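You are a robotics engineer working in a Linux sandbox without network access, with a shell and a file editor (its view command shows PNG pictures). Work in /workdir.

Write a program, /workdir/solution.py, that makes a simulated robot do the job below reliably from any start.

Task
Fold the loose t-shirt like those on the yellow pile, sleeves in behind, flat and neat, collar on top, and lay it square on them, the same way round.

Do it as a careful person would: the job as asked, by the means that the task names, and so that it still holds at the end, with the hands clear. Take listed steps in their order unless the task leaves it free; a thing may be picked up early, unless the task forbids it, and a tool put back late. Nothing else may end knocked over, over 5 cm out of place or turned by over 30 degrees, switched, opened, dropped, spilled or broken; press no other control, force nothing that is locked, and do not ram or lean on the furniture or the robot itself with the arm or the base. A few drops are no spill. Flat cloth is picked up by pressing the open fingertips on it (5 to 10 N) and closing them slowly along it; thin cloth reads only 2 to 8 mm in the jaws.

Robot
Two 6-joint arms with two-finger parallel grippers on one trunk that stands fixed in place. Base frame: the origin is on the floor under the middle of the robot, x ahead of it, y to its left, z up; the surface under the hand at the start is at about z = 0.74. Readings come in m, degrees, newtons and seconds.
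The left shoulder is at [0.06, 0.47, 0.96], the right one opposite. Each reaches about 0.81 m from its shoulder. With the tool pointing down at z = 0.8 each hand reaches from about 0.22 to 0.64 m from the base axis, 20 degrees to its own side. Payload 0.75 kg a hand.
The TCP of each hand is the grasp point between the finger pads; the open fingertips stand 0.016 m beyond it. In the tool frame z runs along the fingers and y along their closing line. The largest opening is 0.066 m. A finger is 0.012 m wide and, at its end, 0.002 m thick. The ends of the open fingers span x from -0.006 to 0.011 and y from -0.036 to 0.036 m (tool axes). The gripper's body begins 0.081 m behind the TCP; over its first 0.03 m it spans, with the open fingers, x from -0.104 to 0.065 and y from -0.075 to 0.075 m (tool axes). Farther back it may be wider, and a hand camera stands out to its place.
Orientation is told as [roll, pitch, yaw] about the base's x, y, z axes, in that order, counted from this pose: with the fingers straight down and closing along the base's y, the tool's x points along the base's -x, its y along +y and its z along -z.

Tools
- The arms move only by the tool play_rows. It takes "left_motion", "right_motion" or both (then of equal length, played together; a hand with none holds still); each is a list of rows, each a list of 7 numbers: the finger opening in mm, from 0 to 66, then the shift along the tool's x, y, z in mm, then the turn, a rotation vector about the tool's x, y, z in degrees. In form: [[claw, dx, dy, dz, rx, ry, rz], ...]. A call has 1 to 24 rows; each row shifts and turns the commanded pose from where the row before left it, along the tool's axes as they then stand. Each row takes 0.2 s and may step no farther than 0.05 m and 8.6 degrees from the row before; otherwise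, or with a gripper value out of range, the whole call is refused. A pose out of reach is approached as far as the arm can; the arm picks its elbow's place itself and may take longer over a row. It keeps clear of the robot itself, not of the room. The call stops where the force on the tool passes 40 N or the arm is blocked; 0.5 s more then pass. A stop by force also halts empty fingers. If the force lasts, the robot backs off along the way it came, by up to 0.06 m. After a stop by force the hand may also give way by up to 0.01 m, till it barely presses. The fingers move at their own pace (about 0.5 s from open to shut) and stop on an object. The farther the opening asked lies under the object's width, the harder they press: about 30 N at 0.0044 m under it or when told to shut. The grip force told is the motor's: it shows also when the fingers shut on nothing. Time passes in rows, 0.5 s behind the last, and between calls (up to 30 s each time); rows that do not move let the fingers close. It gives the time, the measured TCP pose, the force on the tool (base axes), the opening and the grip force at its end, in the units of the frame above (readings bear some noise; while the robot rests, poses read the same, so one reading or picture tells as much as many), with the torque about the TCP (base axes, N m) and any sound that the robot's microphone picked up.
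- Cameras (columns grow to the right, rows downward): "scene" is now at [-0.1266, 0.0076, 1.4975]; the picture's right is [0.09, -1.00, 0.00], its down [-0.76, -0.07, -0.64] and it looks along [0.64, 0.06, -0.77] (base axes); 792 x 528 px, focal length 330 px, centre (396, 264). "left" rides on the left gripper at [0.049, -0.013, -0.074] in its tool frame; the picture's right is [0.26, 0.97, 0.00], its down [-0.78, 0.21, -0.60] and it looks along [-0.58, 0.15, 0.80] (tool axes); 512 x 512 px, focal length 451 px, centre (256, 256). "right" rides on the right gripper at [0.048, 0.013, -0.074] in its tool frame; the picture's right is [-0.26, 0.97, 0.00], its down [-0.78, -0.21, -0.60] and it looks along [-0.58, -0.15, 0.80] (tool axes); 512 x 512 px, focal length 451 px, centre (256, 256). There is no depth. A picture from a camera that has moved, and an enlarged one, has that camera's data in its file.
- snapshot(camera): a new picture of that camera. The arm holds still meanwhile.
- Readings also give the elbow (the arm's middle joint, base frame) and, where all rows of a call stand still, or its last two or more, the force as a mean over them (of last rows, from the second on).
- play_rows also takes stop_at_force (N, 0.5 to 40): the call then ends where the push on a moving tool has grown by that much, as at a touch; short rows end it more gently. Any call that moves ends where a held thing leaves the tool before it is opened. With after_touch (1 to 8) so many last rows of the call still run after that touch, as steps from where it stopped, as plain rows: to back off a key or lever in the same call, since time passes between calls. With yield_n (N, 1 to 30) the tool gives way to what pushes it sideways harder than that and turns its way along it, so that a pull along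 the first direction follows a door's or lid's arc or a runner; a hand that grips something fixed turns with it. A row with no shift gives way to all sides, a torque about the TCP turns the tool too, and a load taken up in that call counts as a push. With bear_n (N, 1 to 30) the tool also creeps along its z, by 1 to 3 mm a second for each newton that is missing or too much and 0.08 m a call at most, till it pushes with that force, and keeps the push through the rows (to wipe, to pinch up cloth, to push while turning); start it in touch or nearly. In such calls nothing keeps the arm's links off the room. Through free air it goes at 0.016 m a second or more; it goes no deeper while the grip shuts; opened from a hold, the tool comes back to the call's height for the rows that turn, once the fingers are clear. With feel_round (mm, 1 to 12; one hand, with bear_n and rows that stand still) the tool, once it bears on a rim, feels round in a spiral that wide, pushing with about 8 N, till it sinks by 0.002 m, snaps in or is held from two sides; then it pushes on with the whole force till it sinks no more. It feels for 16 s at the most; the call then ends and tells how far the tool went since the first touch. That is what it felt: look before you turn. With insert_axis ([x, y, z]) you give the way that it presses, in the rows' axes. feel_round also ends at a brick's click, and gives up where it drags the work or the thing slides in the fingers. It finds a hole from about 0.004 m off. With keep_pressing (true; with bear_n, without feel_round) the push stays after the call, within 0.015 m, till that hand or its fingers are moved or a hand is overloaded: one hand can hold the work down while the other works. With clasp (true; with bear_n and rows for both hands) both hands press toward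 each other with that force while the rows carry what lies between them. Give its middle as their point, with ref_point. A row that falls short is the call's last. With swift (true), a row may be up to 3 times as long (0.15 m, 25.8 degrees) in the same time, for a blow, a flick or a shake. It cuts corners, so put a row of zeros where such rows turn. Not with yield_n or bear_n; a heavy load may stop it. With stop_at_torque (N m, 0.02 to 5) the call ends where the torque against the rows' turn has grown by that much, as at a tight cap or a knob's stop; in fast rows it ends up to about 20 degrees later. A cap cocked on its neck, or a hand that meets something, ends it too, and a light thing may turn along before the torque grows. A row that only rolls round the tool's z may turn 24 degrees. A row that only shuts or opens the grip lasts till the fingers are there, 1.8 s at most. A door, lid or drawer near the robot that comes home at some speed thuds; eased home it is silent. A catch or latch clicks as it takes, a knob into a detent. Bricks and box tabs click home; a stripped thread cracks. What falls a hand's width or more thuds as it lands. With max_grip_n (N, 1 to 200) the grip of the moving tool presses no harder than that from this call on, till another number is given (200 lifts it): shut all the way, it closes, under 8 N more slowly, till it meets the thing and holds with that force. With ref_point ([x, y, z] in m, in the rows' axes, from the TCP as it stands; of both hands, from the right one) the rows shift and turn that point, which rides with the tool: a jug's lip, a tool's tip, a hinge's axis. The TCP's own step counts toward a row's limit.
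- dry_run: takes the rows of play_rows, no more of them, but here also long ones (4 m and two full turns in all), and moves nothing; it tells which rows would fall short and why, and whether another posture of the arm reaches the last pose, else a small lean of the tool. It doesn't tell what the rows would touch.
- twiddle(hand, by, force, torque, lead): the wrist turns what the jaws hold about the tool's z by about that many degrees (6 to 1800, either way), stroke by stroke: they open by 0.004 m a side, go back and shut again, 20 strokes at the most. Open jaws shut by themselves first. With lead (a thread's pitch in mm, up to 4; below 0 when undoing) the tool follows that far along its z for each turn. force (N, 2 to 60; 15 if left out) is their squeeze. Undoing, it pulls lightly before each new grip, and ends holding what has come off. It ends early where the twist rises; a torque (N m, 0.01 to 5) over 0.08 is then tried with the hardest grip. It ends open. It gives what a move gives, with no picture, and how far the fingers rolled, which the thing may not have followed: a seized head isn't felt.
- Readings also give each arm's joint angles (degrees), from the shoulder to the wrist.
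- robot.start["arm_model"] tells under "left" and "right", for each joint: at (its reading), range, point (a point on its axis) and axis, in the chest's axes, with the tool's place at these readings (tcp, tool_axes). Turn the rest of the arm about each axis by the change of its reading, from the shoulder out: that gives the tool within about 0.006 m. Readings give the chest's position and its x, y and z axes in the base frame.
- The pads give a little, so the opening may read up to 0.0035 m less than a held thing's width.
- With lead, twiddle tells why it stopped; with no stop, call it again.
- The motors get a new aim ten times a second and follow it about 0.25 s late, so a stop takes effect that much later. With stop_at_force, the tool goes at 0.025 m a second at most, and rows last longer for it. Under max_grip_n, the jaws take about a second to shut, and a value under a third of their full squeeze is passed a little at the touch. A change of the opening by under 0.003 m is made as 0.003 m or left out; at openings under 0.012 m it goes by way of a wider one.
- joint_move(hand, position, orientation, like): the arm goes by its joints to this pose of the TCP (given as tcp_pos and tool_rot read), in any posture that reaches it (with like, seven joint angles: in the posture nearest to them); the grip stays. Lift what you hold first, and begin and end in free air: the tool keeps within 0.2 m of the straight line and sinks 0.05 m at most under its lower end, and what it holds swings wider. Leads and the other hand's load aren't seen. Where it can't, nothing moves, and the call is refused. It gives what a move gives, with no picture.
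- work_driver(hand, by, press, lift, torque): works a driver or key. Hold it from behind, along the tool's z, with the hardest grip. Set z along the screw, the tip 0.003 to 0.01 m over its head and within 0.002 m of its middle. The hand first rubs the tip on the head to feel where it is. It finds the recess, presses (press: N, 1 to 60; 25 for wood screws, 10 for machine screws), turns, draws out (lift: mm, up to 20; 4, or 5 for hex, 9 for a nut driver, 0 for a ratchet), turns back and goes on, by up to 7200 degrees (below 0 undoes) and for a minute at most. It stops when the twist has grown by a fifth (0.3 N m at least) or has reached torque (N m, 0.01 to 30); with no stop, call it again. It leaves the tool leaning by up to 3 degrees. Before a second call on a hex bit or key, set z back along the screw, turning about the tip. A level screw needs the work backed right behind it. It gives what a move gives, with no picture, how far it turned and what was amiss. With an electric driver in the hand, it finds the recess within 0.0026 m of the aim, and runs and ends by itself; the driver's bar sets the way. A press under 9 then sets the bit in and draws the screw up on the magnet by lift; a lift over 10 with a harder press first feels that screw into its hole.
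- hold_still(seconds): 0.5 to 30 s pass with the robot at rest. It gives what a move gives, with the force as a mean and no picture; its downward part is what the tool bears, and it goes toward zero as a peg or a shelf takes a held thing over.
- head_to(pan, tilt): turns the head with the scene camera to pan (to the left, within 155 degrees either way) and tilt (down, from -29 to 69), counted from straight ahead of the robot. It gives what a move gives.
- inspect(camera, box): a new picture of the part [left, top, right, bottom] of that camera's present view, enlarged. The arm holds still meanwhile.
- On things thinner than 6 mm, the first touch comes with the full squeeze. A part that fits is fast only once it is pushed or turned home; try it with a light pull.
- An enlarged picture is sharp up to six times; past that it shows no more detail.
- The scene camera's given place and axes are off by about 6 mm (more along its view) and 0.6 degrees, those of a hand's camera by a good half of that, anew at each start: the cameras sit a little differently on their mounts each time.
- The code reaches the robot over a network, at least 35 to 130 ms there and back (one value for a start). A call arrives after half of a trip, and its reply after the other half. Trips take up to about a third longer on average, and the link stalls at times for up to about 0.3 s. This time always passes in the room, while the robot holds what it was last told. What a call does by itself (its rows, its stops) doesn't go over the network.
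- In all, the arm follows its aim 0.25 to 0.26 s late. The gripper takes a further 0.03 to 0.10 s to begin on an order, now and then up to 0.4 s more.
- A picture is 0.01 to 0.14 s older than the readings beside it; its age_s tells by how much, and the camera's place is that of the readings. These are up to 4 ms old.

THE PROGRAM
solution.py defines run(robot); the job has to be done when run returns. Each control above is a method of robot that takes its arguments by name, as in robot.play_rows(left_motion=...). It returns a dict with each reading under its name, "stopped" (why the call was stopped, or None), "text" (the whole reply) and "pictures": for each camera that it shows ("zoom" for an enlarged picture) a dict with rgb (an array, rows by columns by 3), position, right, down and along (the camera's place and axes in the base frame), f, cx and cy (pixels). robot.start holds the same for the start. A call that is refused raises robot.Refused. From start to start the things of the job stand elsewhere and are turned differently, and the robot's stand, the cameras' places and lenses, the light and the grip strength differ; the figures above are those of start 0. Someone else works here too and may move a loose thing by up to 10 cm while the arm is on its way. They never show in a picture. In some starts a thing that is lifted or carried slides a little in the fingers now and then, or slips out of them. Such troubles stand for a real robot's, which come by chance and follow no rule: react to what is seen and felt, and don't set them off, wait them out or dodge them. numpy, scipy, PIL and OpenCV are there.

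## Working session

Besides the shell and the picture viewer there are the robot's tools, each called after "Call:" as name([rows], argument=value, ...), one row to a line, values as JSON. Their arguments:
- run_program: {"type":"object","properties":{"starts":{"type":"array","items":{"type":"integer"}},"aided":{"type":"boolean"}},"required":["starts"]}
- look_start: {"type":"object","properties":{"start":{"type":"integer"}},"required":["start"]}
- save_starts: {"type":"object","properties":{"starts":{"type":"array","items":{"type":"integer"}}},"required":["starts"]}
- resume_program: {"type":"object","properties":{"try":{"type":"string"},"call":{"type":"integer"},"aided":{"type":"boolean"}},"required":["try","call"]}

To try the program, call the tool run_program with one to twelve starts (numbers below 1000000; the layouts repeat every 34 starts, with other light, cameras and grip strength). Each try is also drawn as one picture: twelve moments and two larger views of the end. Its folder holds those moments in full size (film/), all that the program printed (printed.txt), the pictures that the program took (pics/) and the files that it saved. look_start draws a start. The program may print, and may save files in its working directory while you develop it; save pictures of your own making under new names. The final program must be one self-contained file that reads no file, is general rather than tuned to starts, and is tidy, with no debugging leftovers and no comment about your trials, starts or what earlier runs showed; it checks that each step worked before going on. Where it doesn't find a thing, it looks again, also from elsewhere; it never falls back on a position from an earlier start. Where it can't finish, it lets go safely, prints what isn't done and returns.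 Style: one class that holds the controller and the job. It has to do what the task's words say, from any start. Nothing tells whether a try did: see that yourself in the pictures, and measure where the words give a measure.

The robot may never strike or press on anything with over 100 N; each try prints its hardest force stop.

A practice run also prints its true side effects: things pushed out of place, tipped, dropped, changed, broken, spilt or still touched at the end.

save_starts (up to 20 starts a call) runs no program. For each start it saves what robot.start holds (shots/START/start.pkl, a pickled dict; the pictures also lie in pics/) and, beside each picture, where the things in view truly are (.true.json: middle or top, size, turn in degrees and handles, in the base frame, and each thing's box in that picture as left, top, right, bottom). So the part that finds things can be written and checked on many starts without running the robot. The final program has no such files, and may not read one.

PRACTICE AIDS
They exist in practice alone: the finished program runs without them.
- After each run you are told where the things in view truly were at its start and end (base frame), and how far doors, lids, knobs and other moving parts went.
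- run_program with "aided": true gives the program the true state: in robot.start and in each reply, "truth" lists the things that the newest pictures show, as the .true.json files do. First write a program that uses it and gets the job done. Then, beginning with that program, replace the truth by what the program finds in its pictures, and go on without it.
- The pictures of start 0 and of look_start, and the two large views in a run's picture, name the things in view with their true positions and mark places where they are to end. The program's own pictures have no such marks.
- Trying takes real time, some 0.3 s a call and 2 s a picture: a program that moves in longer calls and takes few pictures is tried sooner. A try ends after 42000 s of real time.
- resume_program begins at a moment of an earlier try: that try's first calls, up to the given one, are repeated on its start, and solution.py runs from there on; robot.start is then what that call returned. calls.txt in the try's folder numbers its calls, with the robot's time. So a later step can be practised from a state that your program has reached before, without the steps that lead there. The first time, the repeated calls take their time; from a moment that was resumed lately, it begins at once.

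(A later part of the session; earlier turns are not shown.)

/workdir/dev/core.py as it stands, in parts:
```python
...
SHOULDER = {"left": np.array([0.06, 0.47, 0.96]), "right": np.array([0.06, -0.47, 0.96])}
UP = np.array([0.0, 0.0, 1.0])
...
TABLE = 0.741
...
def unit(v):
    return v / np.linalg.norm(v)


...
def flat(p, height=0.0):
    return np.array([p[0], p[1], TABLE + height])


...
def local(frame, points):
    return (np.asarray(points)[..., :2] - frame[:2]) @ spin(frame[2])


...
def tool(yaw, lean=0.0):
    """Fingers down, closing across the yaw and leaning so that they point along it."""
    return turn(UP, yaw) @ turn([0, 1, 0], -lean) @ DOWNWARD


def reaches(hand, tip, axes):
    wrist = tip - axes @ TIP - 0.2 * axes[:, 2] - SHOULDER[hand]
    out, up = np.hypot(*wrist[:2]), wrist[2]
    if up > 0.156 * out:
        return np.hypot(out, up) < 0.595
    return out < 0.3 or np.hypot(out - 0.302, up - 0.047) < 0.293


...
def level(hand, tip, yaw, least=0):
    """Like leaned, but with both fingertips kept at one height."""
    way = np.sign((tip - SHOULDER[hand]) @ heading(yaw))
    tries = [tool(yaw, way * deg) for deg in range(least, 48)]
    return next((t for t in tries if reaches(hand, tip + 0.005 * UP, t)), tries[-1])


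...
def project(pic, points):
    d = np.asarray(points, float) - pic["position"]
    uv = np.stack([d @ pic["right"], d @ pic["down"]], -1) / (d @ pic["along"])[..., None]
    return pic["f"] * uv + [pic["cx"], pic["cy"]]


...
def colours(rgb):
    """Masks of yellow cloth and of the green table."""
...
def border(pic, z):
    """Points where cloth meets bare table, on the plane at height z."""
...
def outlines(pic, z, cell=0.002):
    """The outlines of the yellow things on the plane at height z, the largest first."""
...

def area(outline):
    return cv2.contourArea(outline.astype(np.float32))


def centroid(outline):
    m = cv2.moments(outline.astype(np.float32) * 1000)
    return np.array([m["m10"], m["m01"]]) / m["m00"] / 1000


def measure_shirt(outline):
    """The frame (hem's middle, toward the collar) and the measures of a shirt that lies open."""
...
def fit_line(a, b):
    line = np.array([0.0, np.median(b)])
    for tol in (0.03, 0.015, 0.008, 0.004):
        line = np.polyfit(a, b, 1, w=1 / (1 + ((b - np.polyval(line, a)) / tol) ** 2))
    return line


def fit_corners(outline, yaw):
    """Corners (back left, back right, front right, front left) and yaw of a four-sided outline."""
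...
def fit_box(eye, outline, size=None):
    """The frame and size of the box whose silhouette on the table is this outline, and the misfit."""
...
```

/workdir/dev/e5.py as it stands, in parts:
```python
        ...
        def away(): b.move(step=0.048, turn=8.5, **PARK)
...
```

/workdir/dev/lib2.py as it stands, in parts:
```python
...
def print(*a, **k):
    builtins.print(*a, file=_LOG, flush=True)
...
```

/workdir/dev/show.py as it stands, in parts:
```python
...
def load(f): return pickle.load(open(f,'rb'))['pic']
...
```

View /workdir/view/a.png

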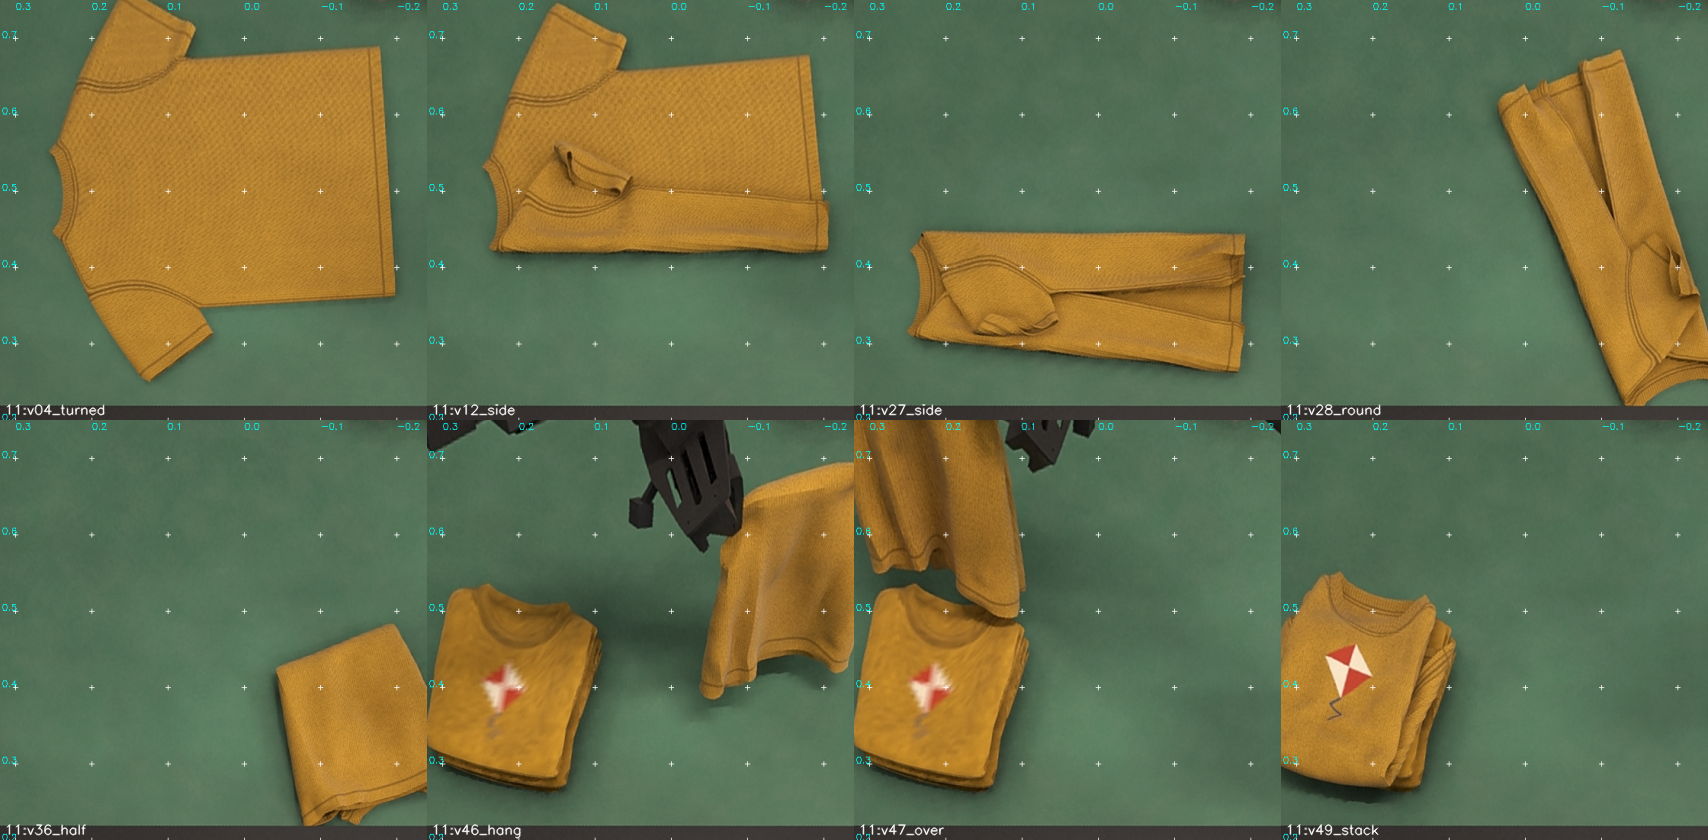

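```bash
cd /workdir/dev; python3 show.py a.png 3 520 raw '007_start11/v11_held' '007_start11/v26_held' '007_start2/v*_held'  '007_start5/v11_held'; cat t6.py; python3 t6.py 007 0 1 2 3 4 5 6 7 8 9 10 11
```

```text
import glob,pickle,sys
from core import *
np.set_printoptions(precision=0,suppress=True,linewidth=200)
run=sys.argv[1]
for s in map(int,sys.argv[2:]):
    fs=sorted(glob.glob(f'/workdir/runs/{run}_start{s}/v*.pkl'))
    L=lambda n,i=0:pickle.load(open([f for f in fs if f.endswith(n+'.pkl')][i],'rb'))
    F0,sh=measure_shirt(outlines(L('start')['pic'],TABLE+.003)[0]); k=0.166/sh['half']
    o=outlines(L('side')['pic'],TABLE+.003)[0]
    t=[t for t in L('side')['truth'] if 'loose' in t['name']][0]
    # far edge line from the outline
    far=o[(o[:,0]>0.62)&(o[:,1]>-0.15)&(o[:,1]<0.03)]; ln=fit_line(far[:,1],far[:,0]); yaw=90-np.degrees(np.arctan(ln[0]))
    F=np.r_[np.polyval(ln,-0.19)-sh['half'],-0.19,yaw]; uv=local(F,o); hem=np.median(uv[(uv[:,0]<0.03)&(abs(uv[:,1])<0.05),0]); uv[:,0]-=hem
    line=[uv[abs(uv[:,0]-u)<0.01,1].max()*k*1000 for u in (0.02,0.1,0.2,0.3,0.39)]
    out=f"{s} half={sh['half']*1000:.0f} len={sh['length']*1000:.0f} first {np.array(line)} top={t['top_z']}"
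    try:
        d=L('side',1); o=outlines(d['pic'],TABLE+.005); o=min(o,key=lambda c:abs(centroid(c)[1])); K,yaw=fit_corners(o,90); F=np.r_[K[:2].mean(0),yaw]; uv=local(F,o)
        w=[np.ptp(uv[abs(uv[:,0]-u)<0.01,1])*k*1000 for u in (0.02,0.1,0.2,0.3,0.39)]
        t=[t for t in d['truth'] if 'loose' in t['name']][0]; C=np.array(t['corners'])[:,:2]; K2=np.array(t['own_corners'])[:,:2]
        out+=f" width {np.array(w)} neck v={1000*(local(F,t['neck'])[1]-local(F,t['centre'])[1]):.0f} top={t['top_z']} own={1000*(local(F,K2)[:,1]-local(F,t['centre'])[1])}"
    except IndexError: pass
    print(out)
0 half=163 len=443 first [81. 83. 84. 85. 82.] top=0.769
1 half=163 len=446 first [90. 81. 78. 73. 66.] top=0.768
2 half=166 len=449 first [91. 87. 83. 80. 77.] top=0.769 width [189. 183. 178. 175. 177.] neck v=-3 top=0.768 own=[-26.  36. -59.  55.]
3 half=166 len=451 first [81. 79. 71. 72. 63.] top=0.772
4 half=165 len=450 first [83. 83. 75. 69. 62.] top=0.77
5 half=166 len=450 first [84. 81. 74. 69. 64.] top=0.76 width [188. 179. 171. 161. 153.] neck v=2 top=0.771 own=[-33.  32. -57.  65.]
6 half=165 len=447 first [78. 78. 79. 74. 66.] top=0.77
7 half=167 len=457 first [78. 73. 71. 65. 58.] top=0.786
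8 half=163 len=436 first [86. 82. 77. 74. 71.] top=0.761 width [188. 186. 182. 184. 186.] neck v=11 top=0.77 own=[-46.  31. -43.  40.]
9 half=165 len=442 first [78. 78. 74. 73. 66.] top=0.773
10 half=165 len=447 first [87. 85. 82. 81. 80.] top=0.763 width [184. 182. 172. 174. 178.] neck v=1 top=0.765 own=[-32.  32. -40.  54.]
11 half=164 len=446 first [95. 86. 81. 71. 63.] top=0.783 width [182. 173. 164. 153. 146.] neck v=2 top=0.77 own=[-35.  36. -15.  50.]
```

View /workdir/view/a.png

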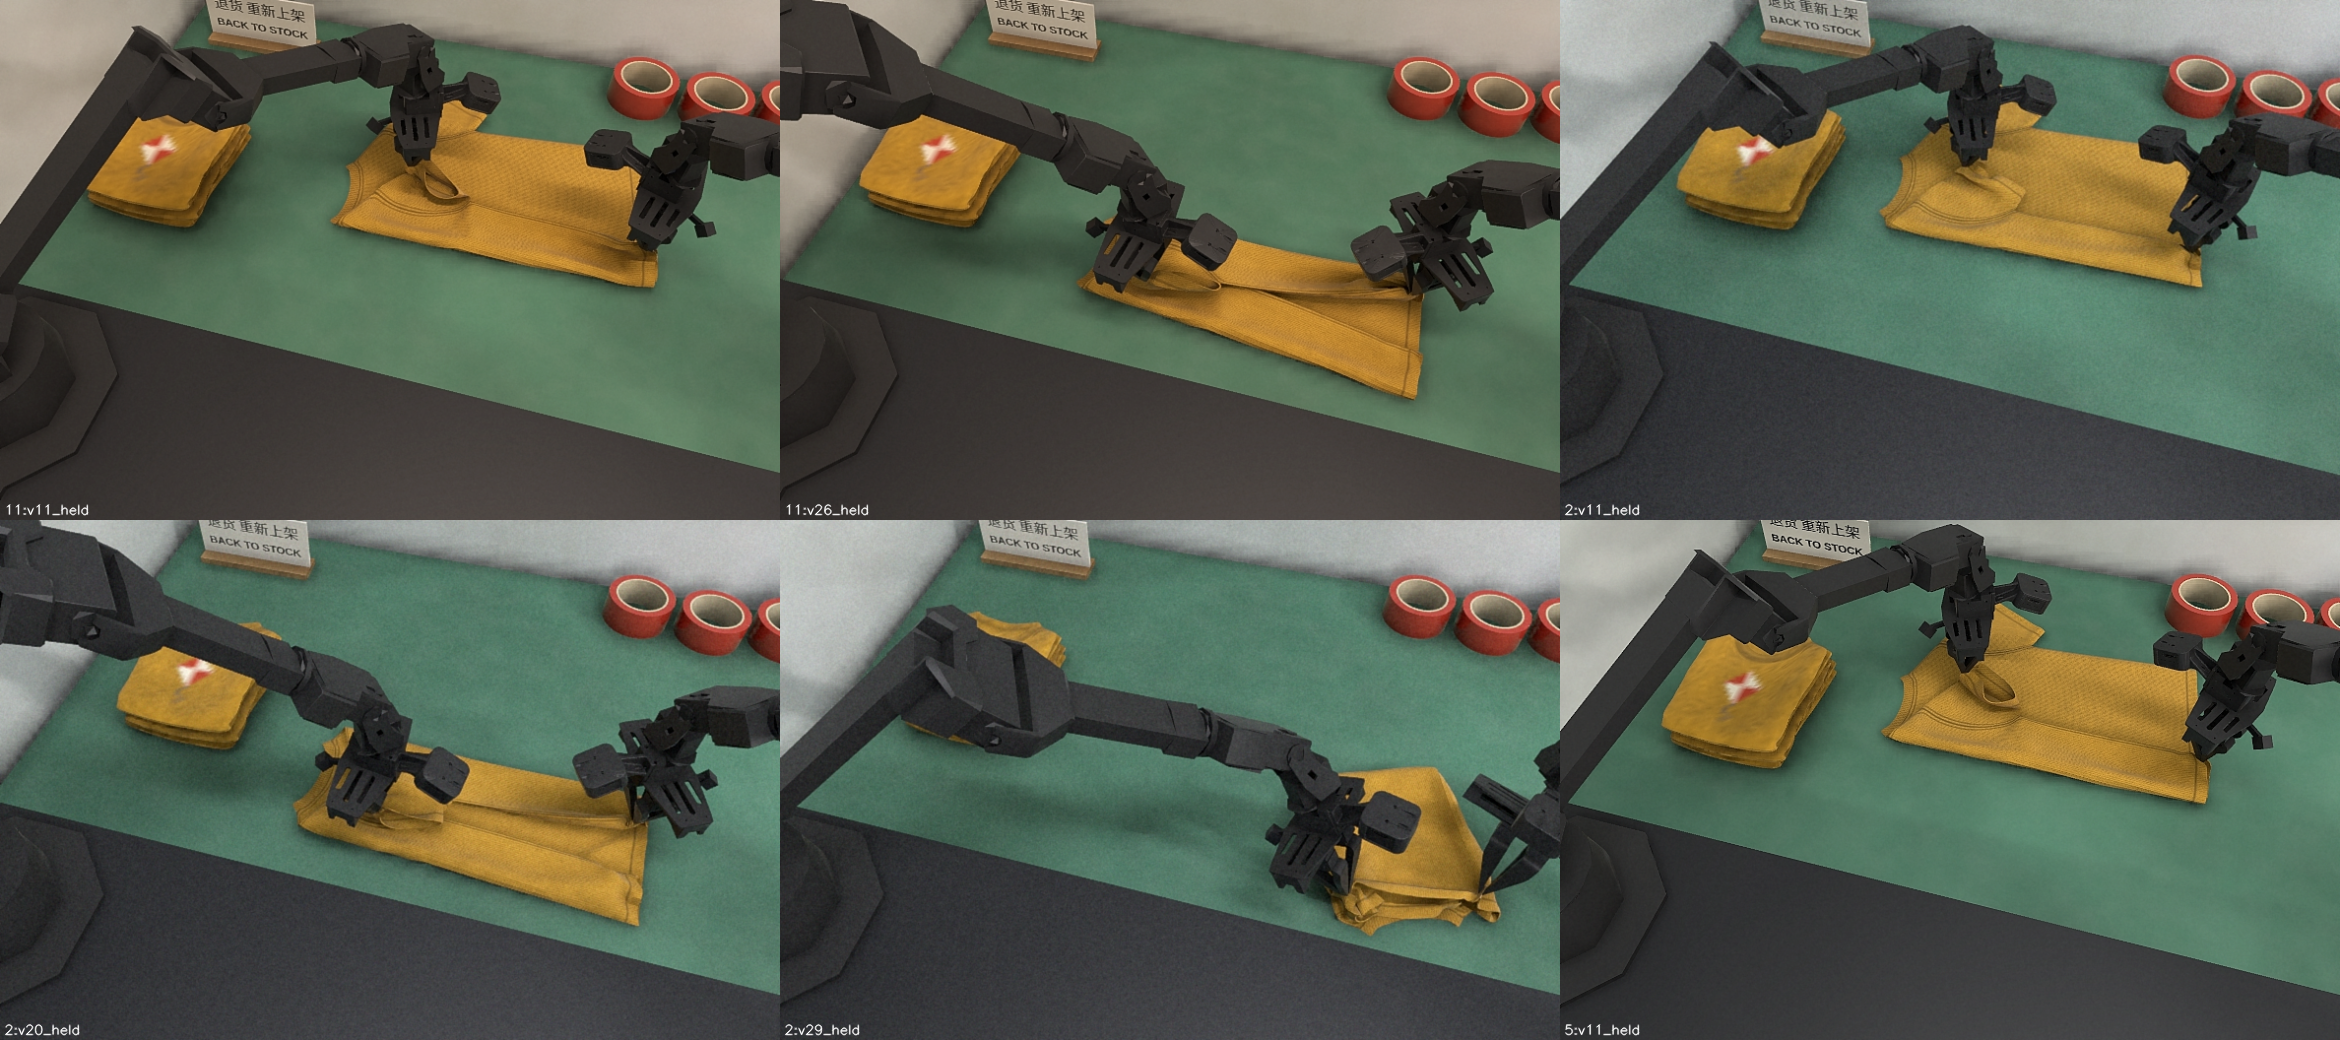

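```bash
cd /workdir/dev; cat > t7.py <<'E'
import glob,pickle,sys
from core import *
np.set_printoptions(precision=0,suppress=True,linewidth=200)
def edges(pic,F,vs,z=TABLE+.003):
    uv=local(F,border(pic,z)); out=[]
    for v,top in vs:
        p=uv[(abs(uv[:,1]-v)<0.04)&(uv[:,0]>0.03)&(uv[:,0]<top)]
        out.append((fit_line(*p.T),len(p),p[:,0].min(),p[:,0].max()))
    return out
run=sys.argv[1]
for s in map(int,sys.argv[2:]):
    fs=sorted(glob.glob(f'/workdir/runs/{run}_start{s}/v*.pkl'))
    L=lambda n,i=0:pickle.load(open([f for f in fs if f.endswith(n+'.pkl')][i],'rb'))
    F0,sh=measure_shirt(outlines(L('start')['pic'],TABLE+.003)[0])
    F,_=measure_shirt(outlines(L('turned')['pic'],TABLE+.003)[0])
    txt=f'{s} '
    for d in (L('held'),L('side')):
        (a,*ia),(b,*ib)=edges(d['pic'],F,[(0.085,0.39),(-sh['half'],0.23)])
        txt+=f" | fold {1000*np.polyval(a,[0.02,0.2,0.36])} far {1000*(np.polyval(b,[0.02,0.2,0.36])+sh['half'])} n={ia[0]},{ib[0]}"
    try:
        d=L('side',1); o=outlines(d['pic'],TABLE+.005); o=min(o,key=lambda c:abs(centroid(c)[1])); K,yaw=fit_corners(o,90); F=np.r_[K[:2].mean(0),yaw]
        for d in (L('held',1),d):
            (a,*ia),(b,*ib)=edges(d['pic'],F,[(0.085,0.39),(-0.085,0.39)])
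            txt+=f"\n      2nd: width {1000*np.polyval(a-b,[0.02,0.2,0.36])} n={ia[0]},{ib[0]} u={ib[1]:.2f}..{ib[2]:.2f}"
    except IndexError: pass
    print(txt)
E
python3 t7.py 007 0 1 2 3 4 5 6 7 8 9 10 11
```

```text
0  | fold [97. 92. 87.] far [ 29.   1. -23.] n=227,108 | fold [98. 93. 88.] far [18. 12.  7.] n=236,130
1  | fold [94. 95. 95.] far [12. 21. 29.] n=225,96 | fold [95. 95. 95.] far [12. 21. 29.] n=235,126
2  | fold [ 95.  99. 102.] far [11. 20. 27.] n=230,90 | fold [ 99. 101. 103.] far [11. 20. 28.] n=237,120
      2nd: width [184. 176. 169.] n=235,144 u=0.09..0.33
      2nd: width [185. 178. 172.] n=230,224 u=0.03..0.39
3  | fold [96. 72. 50.] far [ -59.  743. 1456.] n=62,44 | fold [88. 87. 86.] far [ -57.  737. 1443.] n=124,54
4  | fold [92. 87. 83.] far [ 9. 16. 21.] n=235,91 | fold [93. 88. 84.] far [ 8. 16. 22.] n=229,128
5  | fold [96. 91. 88.] far [12. 19. 26.] n=232,107 | fold [95. 91. 88.] far [12. 19. 25.] n=231,119
      2nd: width [184. 167. 153.] n=242,125 u=0.03..0.24
      2nd: width [184. 168. 155.] n=243,227 u=0.03..0.39
6  | fold [74. 65. 58.] far [-23.   9.  38.] n=76,127 | fold [89. 86. 84.] far [ -18.  -78. -131.] n=120,81
7  | fold [87. 87. 86.] far [12. 20. 26.] n=235,90 | fold [88. 87. 87.] far [12. 20. 26.] n=238,119
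8  | fold [90. 93. 96.] far [12. 20. 27.] n=234,97 | fold [92. 95. 97.] far [11. 20. 27.] n=237,127
      2nd: width [187. 177. 169.] n=243,89 u=0.08..0.22
      2nd: width [182. 181. 180.] n=237,220 u=0.03..0.39
9  | fold [83. 84. 86.] far [ 23. -33. -83.] n=103,89 | fold [83. 84. 85.] far [ 35. -34. -96.] n=105,117
10  | fold [ 99. 101. 104.] far [16. 21. 26.] n=239,93 | fold [100. 102. 104.] far [15. 21. 27.] n=231,127
      2nd: width [180. 171. 163.] n=246,153 u=0.03..0.32
      2nd: width [178. 174. 171.] n=249,238 u=0.03..0.39
11  | fold [101.  93.  85.] far [13. 18. 22.] n=231,91 | fold [102.  93.  85.] far [12. 18. 23.] n=235,119
      2nd: width [174. 154. 136.] n=239,110 u=0.09..0.25
      2nd: width [179. 161. 144.] n=249,234 u=0.03..0.39
```

```bash
cd /workdir/dev; cat t5.py; python3 t5.py 007 | cut -c1-230; cat fake.py
```

```text
import glob,pickle,sys
from core import *
from lib import rpy2R
run=sys.argv[1]; rows=[]
for d in sorted(glob.glob(f'/workdir/runs/{run}_start*'),key=lambda d:int(d.split('start')[1].split('_')[0])):
    stage=''; last={}
    for f in sorted(glob.glob(d+'/v*.pkl'),key=lambda f:int(f.split('/')[-1][1:].split('_')[0])):
        n=f.split('/')[-1][:-4].split('_')
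        if n[1] in('turned','nearer','round','fetched'): stage=n[1]
        if n[1] in('pressed','pinched'):
            r=pickle.load(open(f,'rb'))['read']; h=n[2]; R=rpy2R(r[h+'_tool_rot'])
            out={'turned':180,'nearer':0,'round':20,'fetched':20}[stage]
            y=R[:,1]*np.sign(R[:,1]@heading(out)); tilt=-np.degrees(np.arcsin(y[2]))
            if n[1]=='pressed': last[h]=(tilt,r[h+'_wrist_force'][2],np.degrees(np.arccos(-R[2,2])))
            else: rows.append((stage,h,d.split('start')[1],last[h],tilt,r[h+'_wrist_force'][2],r[h+'_finger_gap']*1000))
for st in('turned','nearer','round','fetched'):
  for h in HANDS:
    print(st,h,' '.join(f"{r[2]}:[{r[3][0]:.1f},{r[4]:.1f} F{r[3][1]:.0f} L{r[3][2]:.0f}]{r[6]:.1f}" for r in rows if r[:2]==(st,h)))
turned left 0:[0.8,1.4 F6 L1]2.8 1:[0.2,0.6 F4 L0]2.2 2:[1.2,1.3 F11 L1]2.5 3:[1.1,1.6 F15 L1]2.3 4:[0.9,1.5 F10 L1]2.6 5:[1.0,1.3 F8 L1]1.9 6:[0.8,1.5 F14 L1]2.2 7:[0.9,1.4 F9 L1]2.1 8:[1.0,1.4 F8 L1]2.3 9:[0.8,1.5 F12 L1]2.7 10:
turned right 0:[1.2,1.6 F10 L1]2.4 1:[1.5,1.8 F8 L2]2.5 2:[1.3,1.6 F7 L1]2.5 3:[1.5,2.1 F8 L2]2.6 4:[1.7,2.3 F10 L2]2.9 5:[1.2,1.4 F5 L1]2.3 6:[1.3,1.7 F6 L1]2.4 7:[1.2,1.9 F6 L1]2.6 8:[1.3,1.8 F6 L1]2.5 9:[1.2,1.8 F6 L1]2.7 10:[1
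nearer left 0:[-0.2,-0.4 F6 L23]1.8 1:[-0.3,0.0 F2 L9]0.0 1:[-0.0,0.1 F2 L8]0.0 1:[-0.1,0.1 F1 L9]0.0 2:[-0.3,-0.4 F7 L11]2.0 3:[-0.3,-0.2 F8 L20]0.0 3:[-0.0,-0.6 F8 L20]0.0 3:[-0.7,-0.7 F12 L21]0.0 4:[-0.5,-0.4 F6 L8]0.0 4:[-0.9,
nearer right 0:[0.4,0.6 F8 L1]0.0 0:[0.4,0.3 F14 L1]0.0 0:[0.5,0.6 F13 L1]0.0 1:[0.1,0.4 F7 L1]2.0 2:[0.4,0.5 F4 L1]2.5 3:[0.3,0.7 F8 L1]0.0 3:[0.7,0.4 F19 L1]0.0 3:[0.5,0.4 F17 L1]0.0 4:[0.4,0.5 F11 L1]1.8 5:[0.2,0.1 F2 L1]1.9 6:
round left 2:[0.4,0.9 F7 L44]2.5 5:[0.3,0.9 F8 L44]2.5 8:[1.5,1.5 F-1 L33]2.7 10:[0.9,0.7 F6 L47]3.5 11:[0.2,0.5 F4 L39]1.8
round right 2:[0.1,0.5 F3 L48]2.2 5:[0.4,0.6 F2 L44]2.3 8:[-13.2,-13.2 F-0 L75]0.0 8:[-12.7,-12.7 F4 L75]0.0 8:[-13.2,-12.8 F1 L75]0.0 10:[-3.0,-2.6 F3 L54]3.4 11:[0.3,0.3 F7 L48]3.0
fetched left 2:[0.7,1.0 F6 L29]5.5 5:[-0.1,-0.3 F3 L34]6.8 10:[0.7,0.9 F8 L29]9.1 11:[-0.4,-0.1 F2 L33]13.5
fetched right 2:[-0.1,-0.0 F8 L29]4.0 5:[-0.7,-0.9 F8 L34]6.5 10:[0.0,0.5 F7 L30]10.4 11:[-1.2,-1.6 F17 L34]14.4
"""A kinematic stand-in that checks row limits and catches crashes before a real run."""
import pickle, sys, os, numpy as np
from scipy.spatial.transform import Rotation as Rot
R0=np.diag([-1.,1,-1])
class Fake:
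    class Refused(Exception): pass
    def __init__(s,sid):
        s.start=pickle.load(open(f'/workdir/shots/{sid}/start.pkl','rb')); s.st=dict(s.start); s.t=0; s.n=0
        s.p={h:np.array(s.start[h+'_tcp_pos']) for h in('left','right')}
        s.R={h:Rot.from_euler('xyz',s.start[h+'_tool_rot'],degrees=True).as_matrix()@R0 for h in s.p}
    def rep(s,pics={}):
        d=dict(s.st); d['truth']=[{'name':'folded t-shirt','centre':[0.48,0.45,0.792],'yaw':-90}]; d['time']=s.t; d['pictures']=pics; s.n+=1
        for h in s.p:
            d[h+'_tcp_pos']=list(s.p[h]); d[h+'_tool_rot']=list(Rot.from_matrix(s.R[h]@R0).as_euler('xyz',degrees=True))
        return d
    def play_rows(s,left_motion=None,right_motion=None,**k):
        if left_motion and right_motion: assert len(left_motion)==len(right_motion)
        for h,m in(('left',left_motion),('right',right_motion)):
            if not m: continue
            assert 1<=len(m)<=24; n=len(m)
            for r in m:
                lim=3 if k.get('swift') else 1
                assert 0<=r[0]<=66,r
                assert np.linalg.norm(r[1:4])<=50*lim,(h,r)
                assert np.linalg.norm(r[4:])<=8.6*lim or (np.abs(r[1:6]).max()<1e-6 and abs(r[6])<=24),(h,r)
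                s.p[h]=s.p[h]+s.R[h]@np.array(r[1:4])/1000; s.R[h]=s.R[h]@Rot.from_rotvec(np.radians(r[4:])).as_matrix()
                w=s.p[h]-0.2*s.R[h][:,2]-[0.06,0.47 if h=='left' else -0.47,0.96]
                if np.linalg.norm(w)>0.606: sys.stderr.write(f'  reach {h} {s.p[h].round(3)} {np.linalg.norm(w):.3f}\n')
                B=np.array([[x,y,z] for x in(-.104,.065) for y in(-.075,.075) for z in(-.081,-.111)])@s.R[h].T+s.p[h]
                if B[:,1].max()>0.615: sys.stderr.write(f'  wall {h} {s.p[h].round(3)}\n')
                if B[:,2].min()<0.745: sys.stderr.write(f'  table {h} {s.p[h].round(3)} {B[:,2].min():.3f}\n')
            s.st[h+'_finger_gap']=max(m[-1][0],3.5)/1000
        s.t+=0.2*n+0.7
        return s.rep()
    def head_to(s,**k): return s.rep()
    def hold_still(s,seconds): s.t+=seconds; return s.rep()
    def snapshot(s,camera): return s.rep({camera:s.start['pictures'][camera]})
    def inspect(s,camera,box): return s.rep({'zoom':s.start['pictures'][camera]})
if __name__=='__main__':
    os.makedirs('/tmp/fk',exist_ok=True); os.chdir('/tmp/fk')
    for sid in sys.argv[1:]:
        g={}; exec(compile(open('/workdir/solution.py').read(),'solution','exec'),g)
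        f=Fake(int(sid)); g['run'](f); print(sid,'time',round(f.t,1),'calls',f.n)
```

```bash
cd /workdir/dev; cp job.py job6.py; cp core.py core6.py
python3 - <<'E'
s=open('core.py').read()
s=s.replace('''    tries = [tool(yaw, way * deg) for deg in range(least, 48)]
    return next((t for t in tries if reaches(hand, tip + 0.005 * UP, t)), tries[-1])
''','''    tries = [tool(yaw, way * deg) for deg in range(least, 48)]
    return next((t for t in tries if reaches(hand, tip + 0.014 * away(hand, tip), t)), tries[-1])
''')
s=s.replace('''def reaches(hand''','''def away(hand, point):
    return unit(flat(point) - flat(SHOULDER[hand]))


def reaches(hand''')
s=s.replace('''def area(outline):''','''def find_print(pic, centre, z, cell=0.002):
    """The middle of the print on a shirt's front near this place, or None."""
    steps = np.arange(-0.09, 0.09, cell)
    x, y = np.meshgrid(centre[0] + steps, centre[1] + steps)
    uv = project(pic, np.stack([x, y, np.full_like(x, z)], -1)).astype(np.float32)
    rgb = cv2.remap(pic["rgb"], uv[..., 0], uv[..., 1], cv2.INTER_LINEAR)
    yellow, green = colours(rgb)
    if yellow.mean() < 0.3:
        return None
    ink = ~yellow & ~green & (rgb.max(2) > 0.75 * np.median(rgb.max(2)[yellow]))
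    ink = cv2.morphologyEx(ink.astype(np.uint8), cv2.MORPH_OPEN, np.ones((3, 3), np.uint8))
    _, _, stats, middles = cv2.connectedComponentsWithStats(ink)
    sizes = stats[1:, cv2.CC_STAT_AREA] * cell ** 2
    if not len(sizes) or not 0.0005 < sizes.max() < 0.006:
        return None
    return centre[:2] + steps[0] + middles[1 + sizes.argmax()] * cell


def area(outline):''')
open('core.py','w').write(s)
E
cat > t8.py <<'E'
import glob,pickle,sys
from core import *
np.set_printoptions(precision=1,suppress=True,linewidth=200)
for f in sorted(glob.glob('/workdir/runs/007*/v*_fetched.pkl')+glob.glob('/workdir/runs/007*/v01_start.pkl')+glob.glob('/workdir/runs/007*/v*_stack.pkl')):
    d=pickle.load(open(f,'rb')); P=[t for t in d['truth'] if t['name']=='folded t-shirt']
    if not P: continue
    t=max(P,key=lambda t:t['centre'][2]); F=np.r_[t['centre'][:2],t['yaw']+90]
    p=find_print(d['pic'],F,0.817 if 'stack' in f else 0.802)
    o=min(outlines(d['pic'],TABLE),key=lambda c:np.linalg.norm(centroid(c)-F[:2])); B,size,m=fit_box(d['pic']['position'],o)
    txt=''
    if 'stack' in f:
        L=[t for t in d['truth'] if 'loose' in t['name']][0]; txt=f"loose {1000*local(F,L['centre'])} neck {1000*local(F,L['neck'])}"
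    print(f.split('/')[-2:], None if p is None else 1000*local(F,p), 'box',1000*local(F,B),round(B[2]-F[2],1), txt)
E
python3 t8.py
```

```text
['007_start0', 'v01_start.pkl'] [-15.4  -7.4] box [-4.4 -9.7] -1.1 
['007_start1', 'v01_start.pkl'] [ -4.3 -19.2] box [ 10.  -20.2] -3.0 
['007_start10', 'v01_start.pkl'] [-10.4   1.2] box [-7.9 -5.5] -91.0 
['007_start10', 'v33_fetched.pkl'] [-11.5   4.8] box [1.3 3.2] -0.7 
['007_start10', 'v43_stack.pkl'] [-66.7  16.3] box [-28.6   0.2] -1.5 loose [-74.4   7.2] neck [37.5 17.8]
['007_start10', 'v44_stack.pkl'] [-63.1  11. ] box [-22.   -0.3] 0.4 loose [-74.3   7.3] neck [36.5 17.8]
['007_start11', 'v01_start.pkl'] [-18.7  -4.3] box [-3.1 -2.3] -2.8 
['007_start11', 'v39_fetched.pkl'] [-17.5  -0.9] box [-3.9 -2.1] -0.6 
['007_start11', 'v49_stack.pkl'] [-7.9  8.3] box [-3.3  7.1] -0.9 loose [-35.8   4. ] neck [93.1 -3.1]
['007_start11', 'v50_stack.pkl'] [-5.7 11.5] box [-1.5  8.1] -2.8 loose [-36.   5.] neck [93. -3.]
['007_start2', 'v01_start.pkl'] [-18.6  13.3] box [-5.3 13.3] -2.3 
['007_start2', 'v33_fetched.pkl'] [-20.6  10.8] box [-7.8  9.3] 0.2 
['007_start2', 'v43_stack.pkl'] [-50.1  33.7] box [-26.5  17. ] 95.1 loose [-55.8  12.9] neck [60.9 32.7]
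['007_start2', 'v44_stack.pkl'] [-45.2  38.8] box [-16.5  27.8] -90.0 loose [-57.1  13. ] neck [60.  31.9]
['007_start2', 'v45_stack.pkl'] [-45.2  38.8] box [-16.  28.] -90.0 loose [-57.1  13. ] neck [60.  31.9]
['007_start3', 'v01_start.pkl'] [-12.1   1.5] box [4.4 5.2] -1.9 
['007_start4', 'v01_start.pkl'] [-15.   11.7] box [-0.5 15.8] -0.7 
['007_start5', 'v01_start.pkl'] [-18.2   9.7] box [-5. 10.] -1.2 
['007_start5', 'v36_fetched.pkl'] [-20.1   8.1] box [-6.8  7.3] 0.3 
['007_start5', 'v46_stack.pkl'] [-57.6  20. ] box [-31.5  11. ] -3.3 loose [-73.8   5.1] neck [49.1 10. ]
['007_start5', 'v47_stack.pkl'] [-51.1  25.8] box [-21.7  21.5] -5.0 loose [-74.7   6.5] neck [48.   9.9]
['007_start6', 'v01_start.pkl'] [-18.4   2.4] box [-4.3  2.7] -2.3 
['007_start7', 'v01_start.pkl'] [-5.   5.9] box [9.  5.4] -2.2 
['007_start8', 'v01_start.pkl'] [-23.4  10. ] box [-13.3   7.4] -2.0 
['007_start9', 'v01_start.pkl'] [-35.7   4. ] box [-23.1   2.8] -1.7 
```

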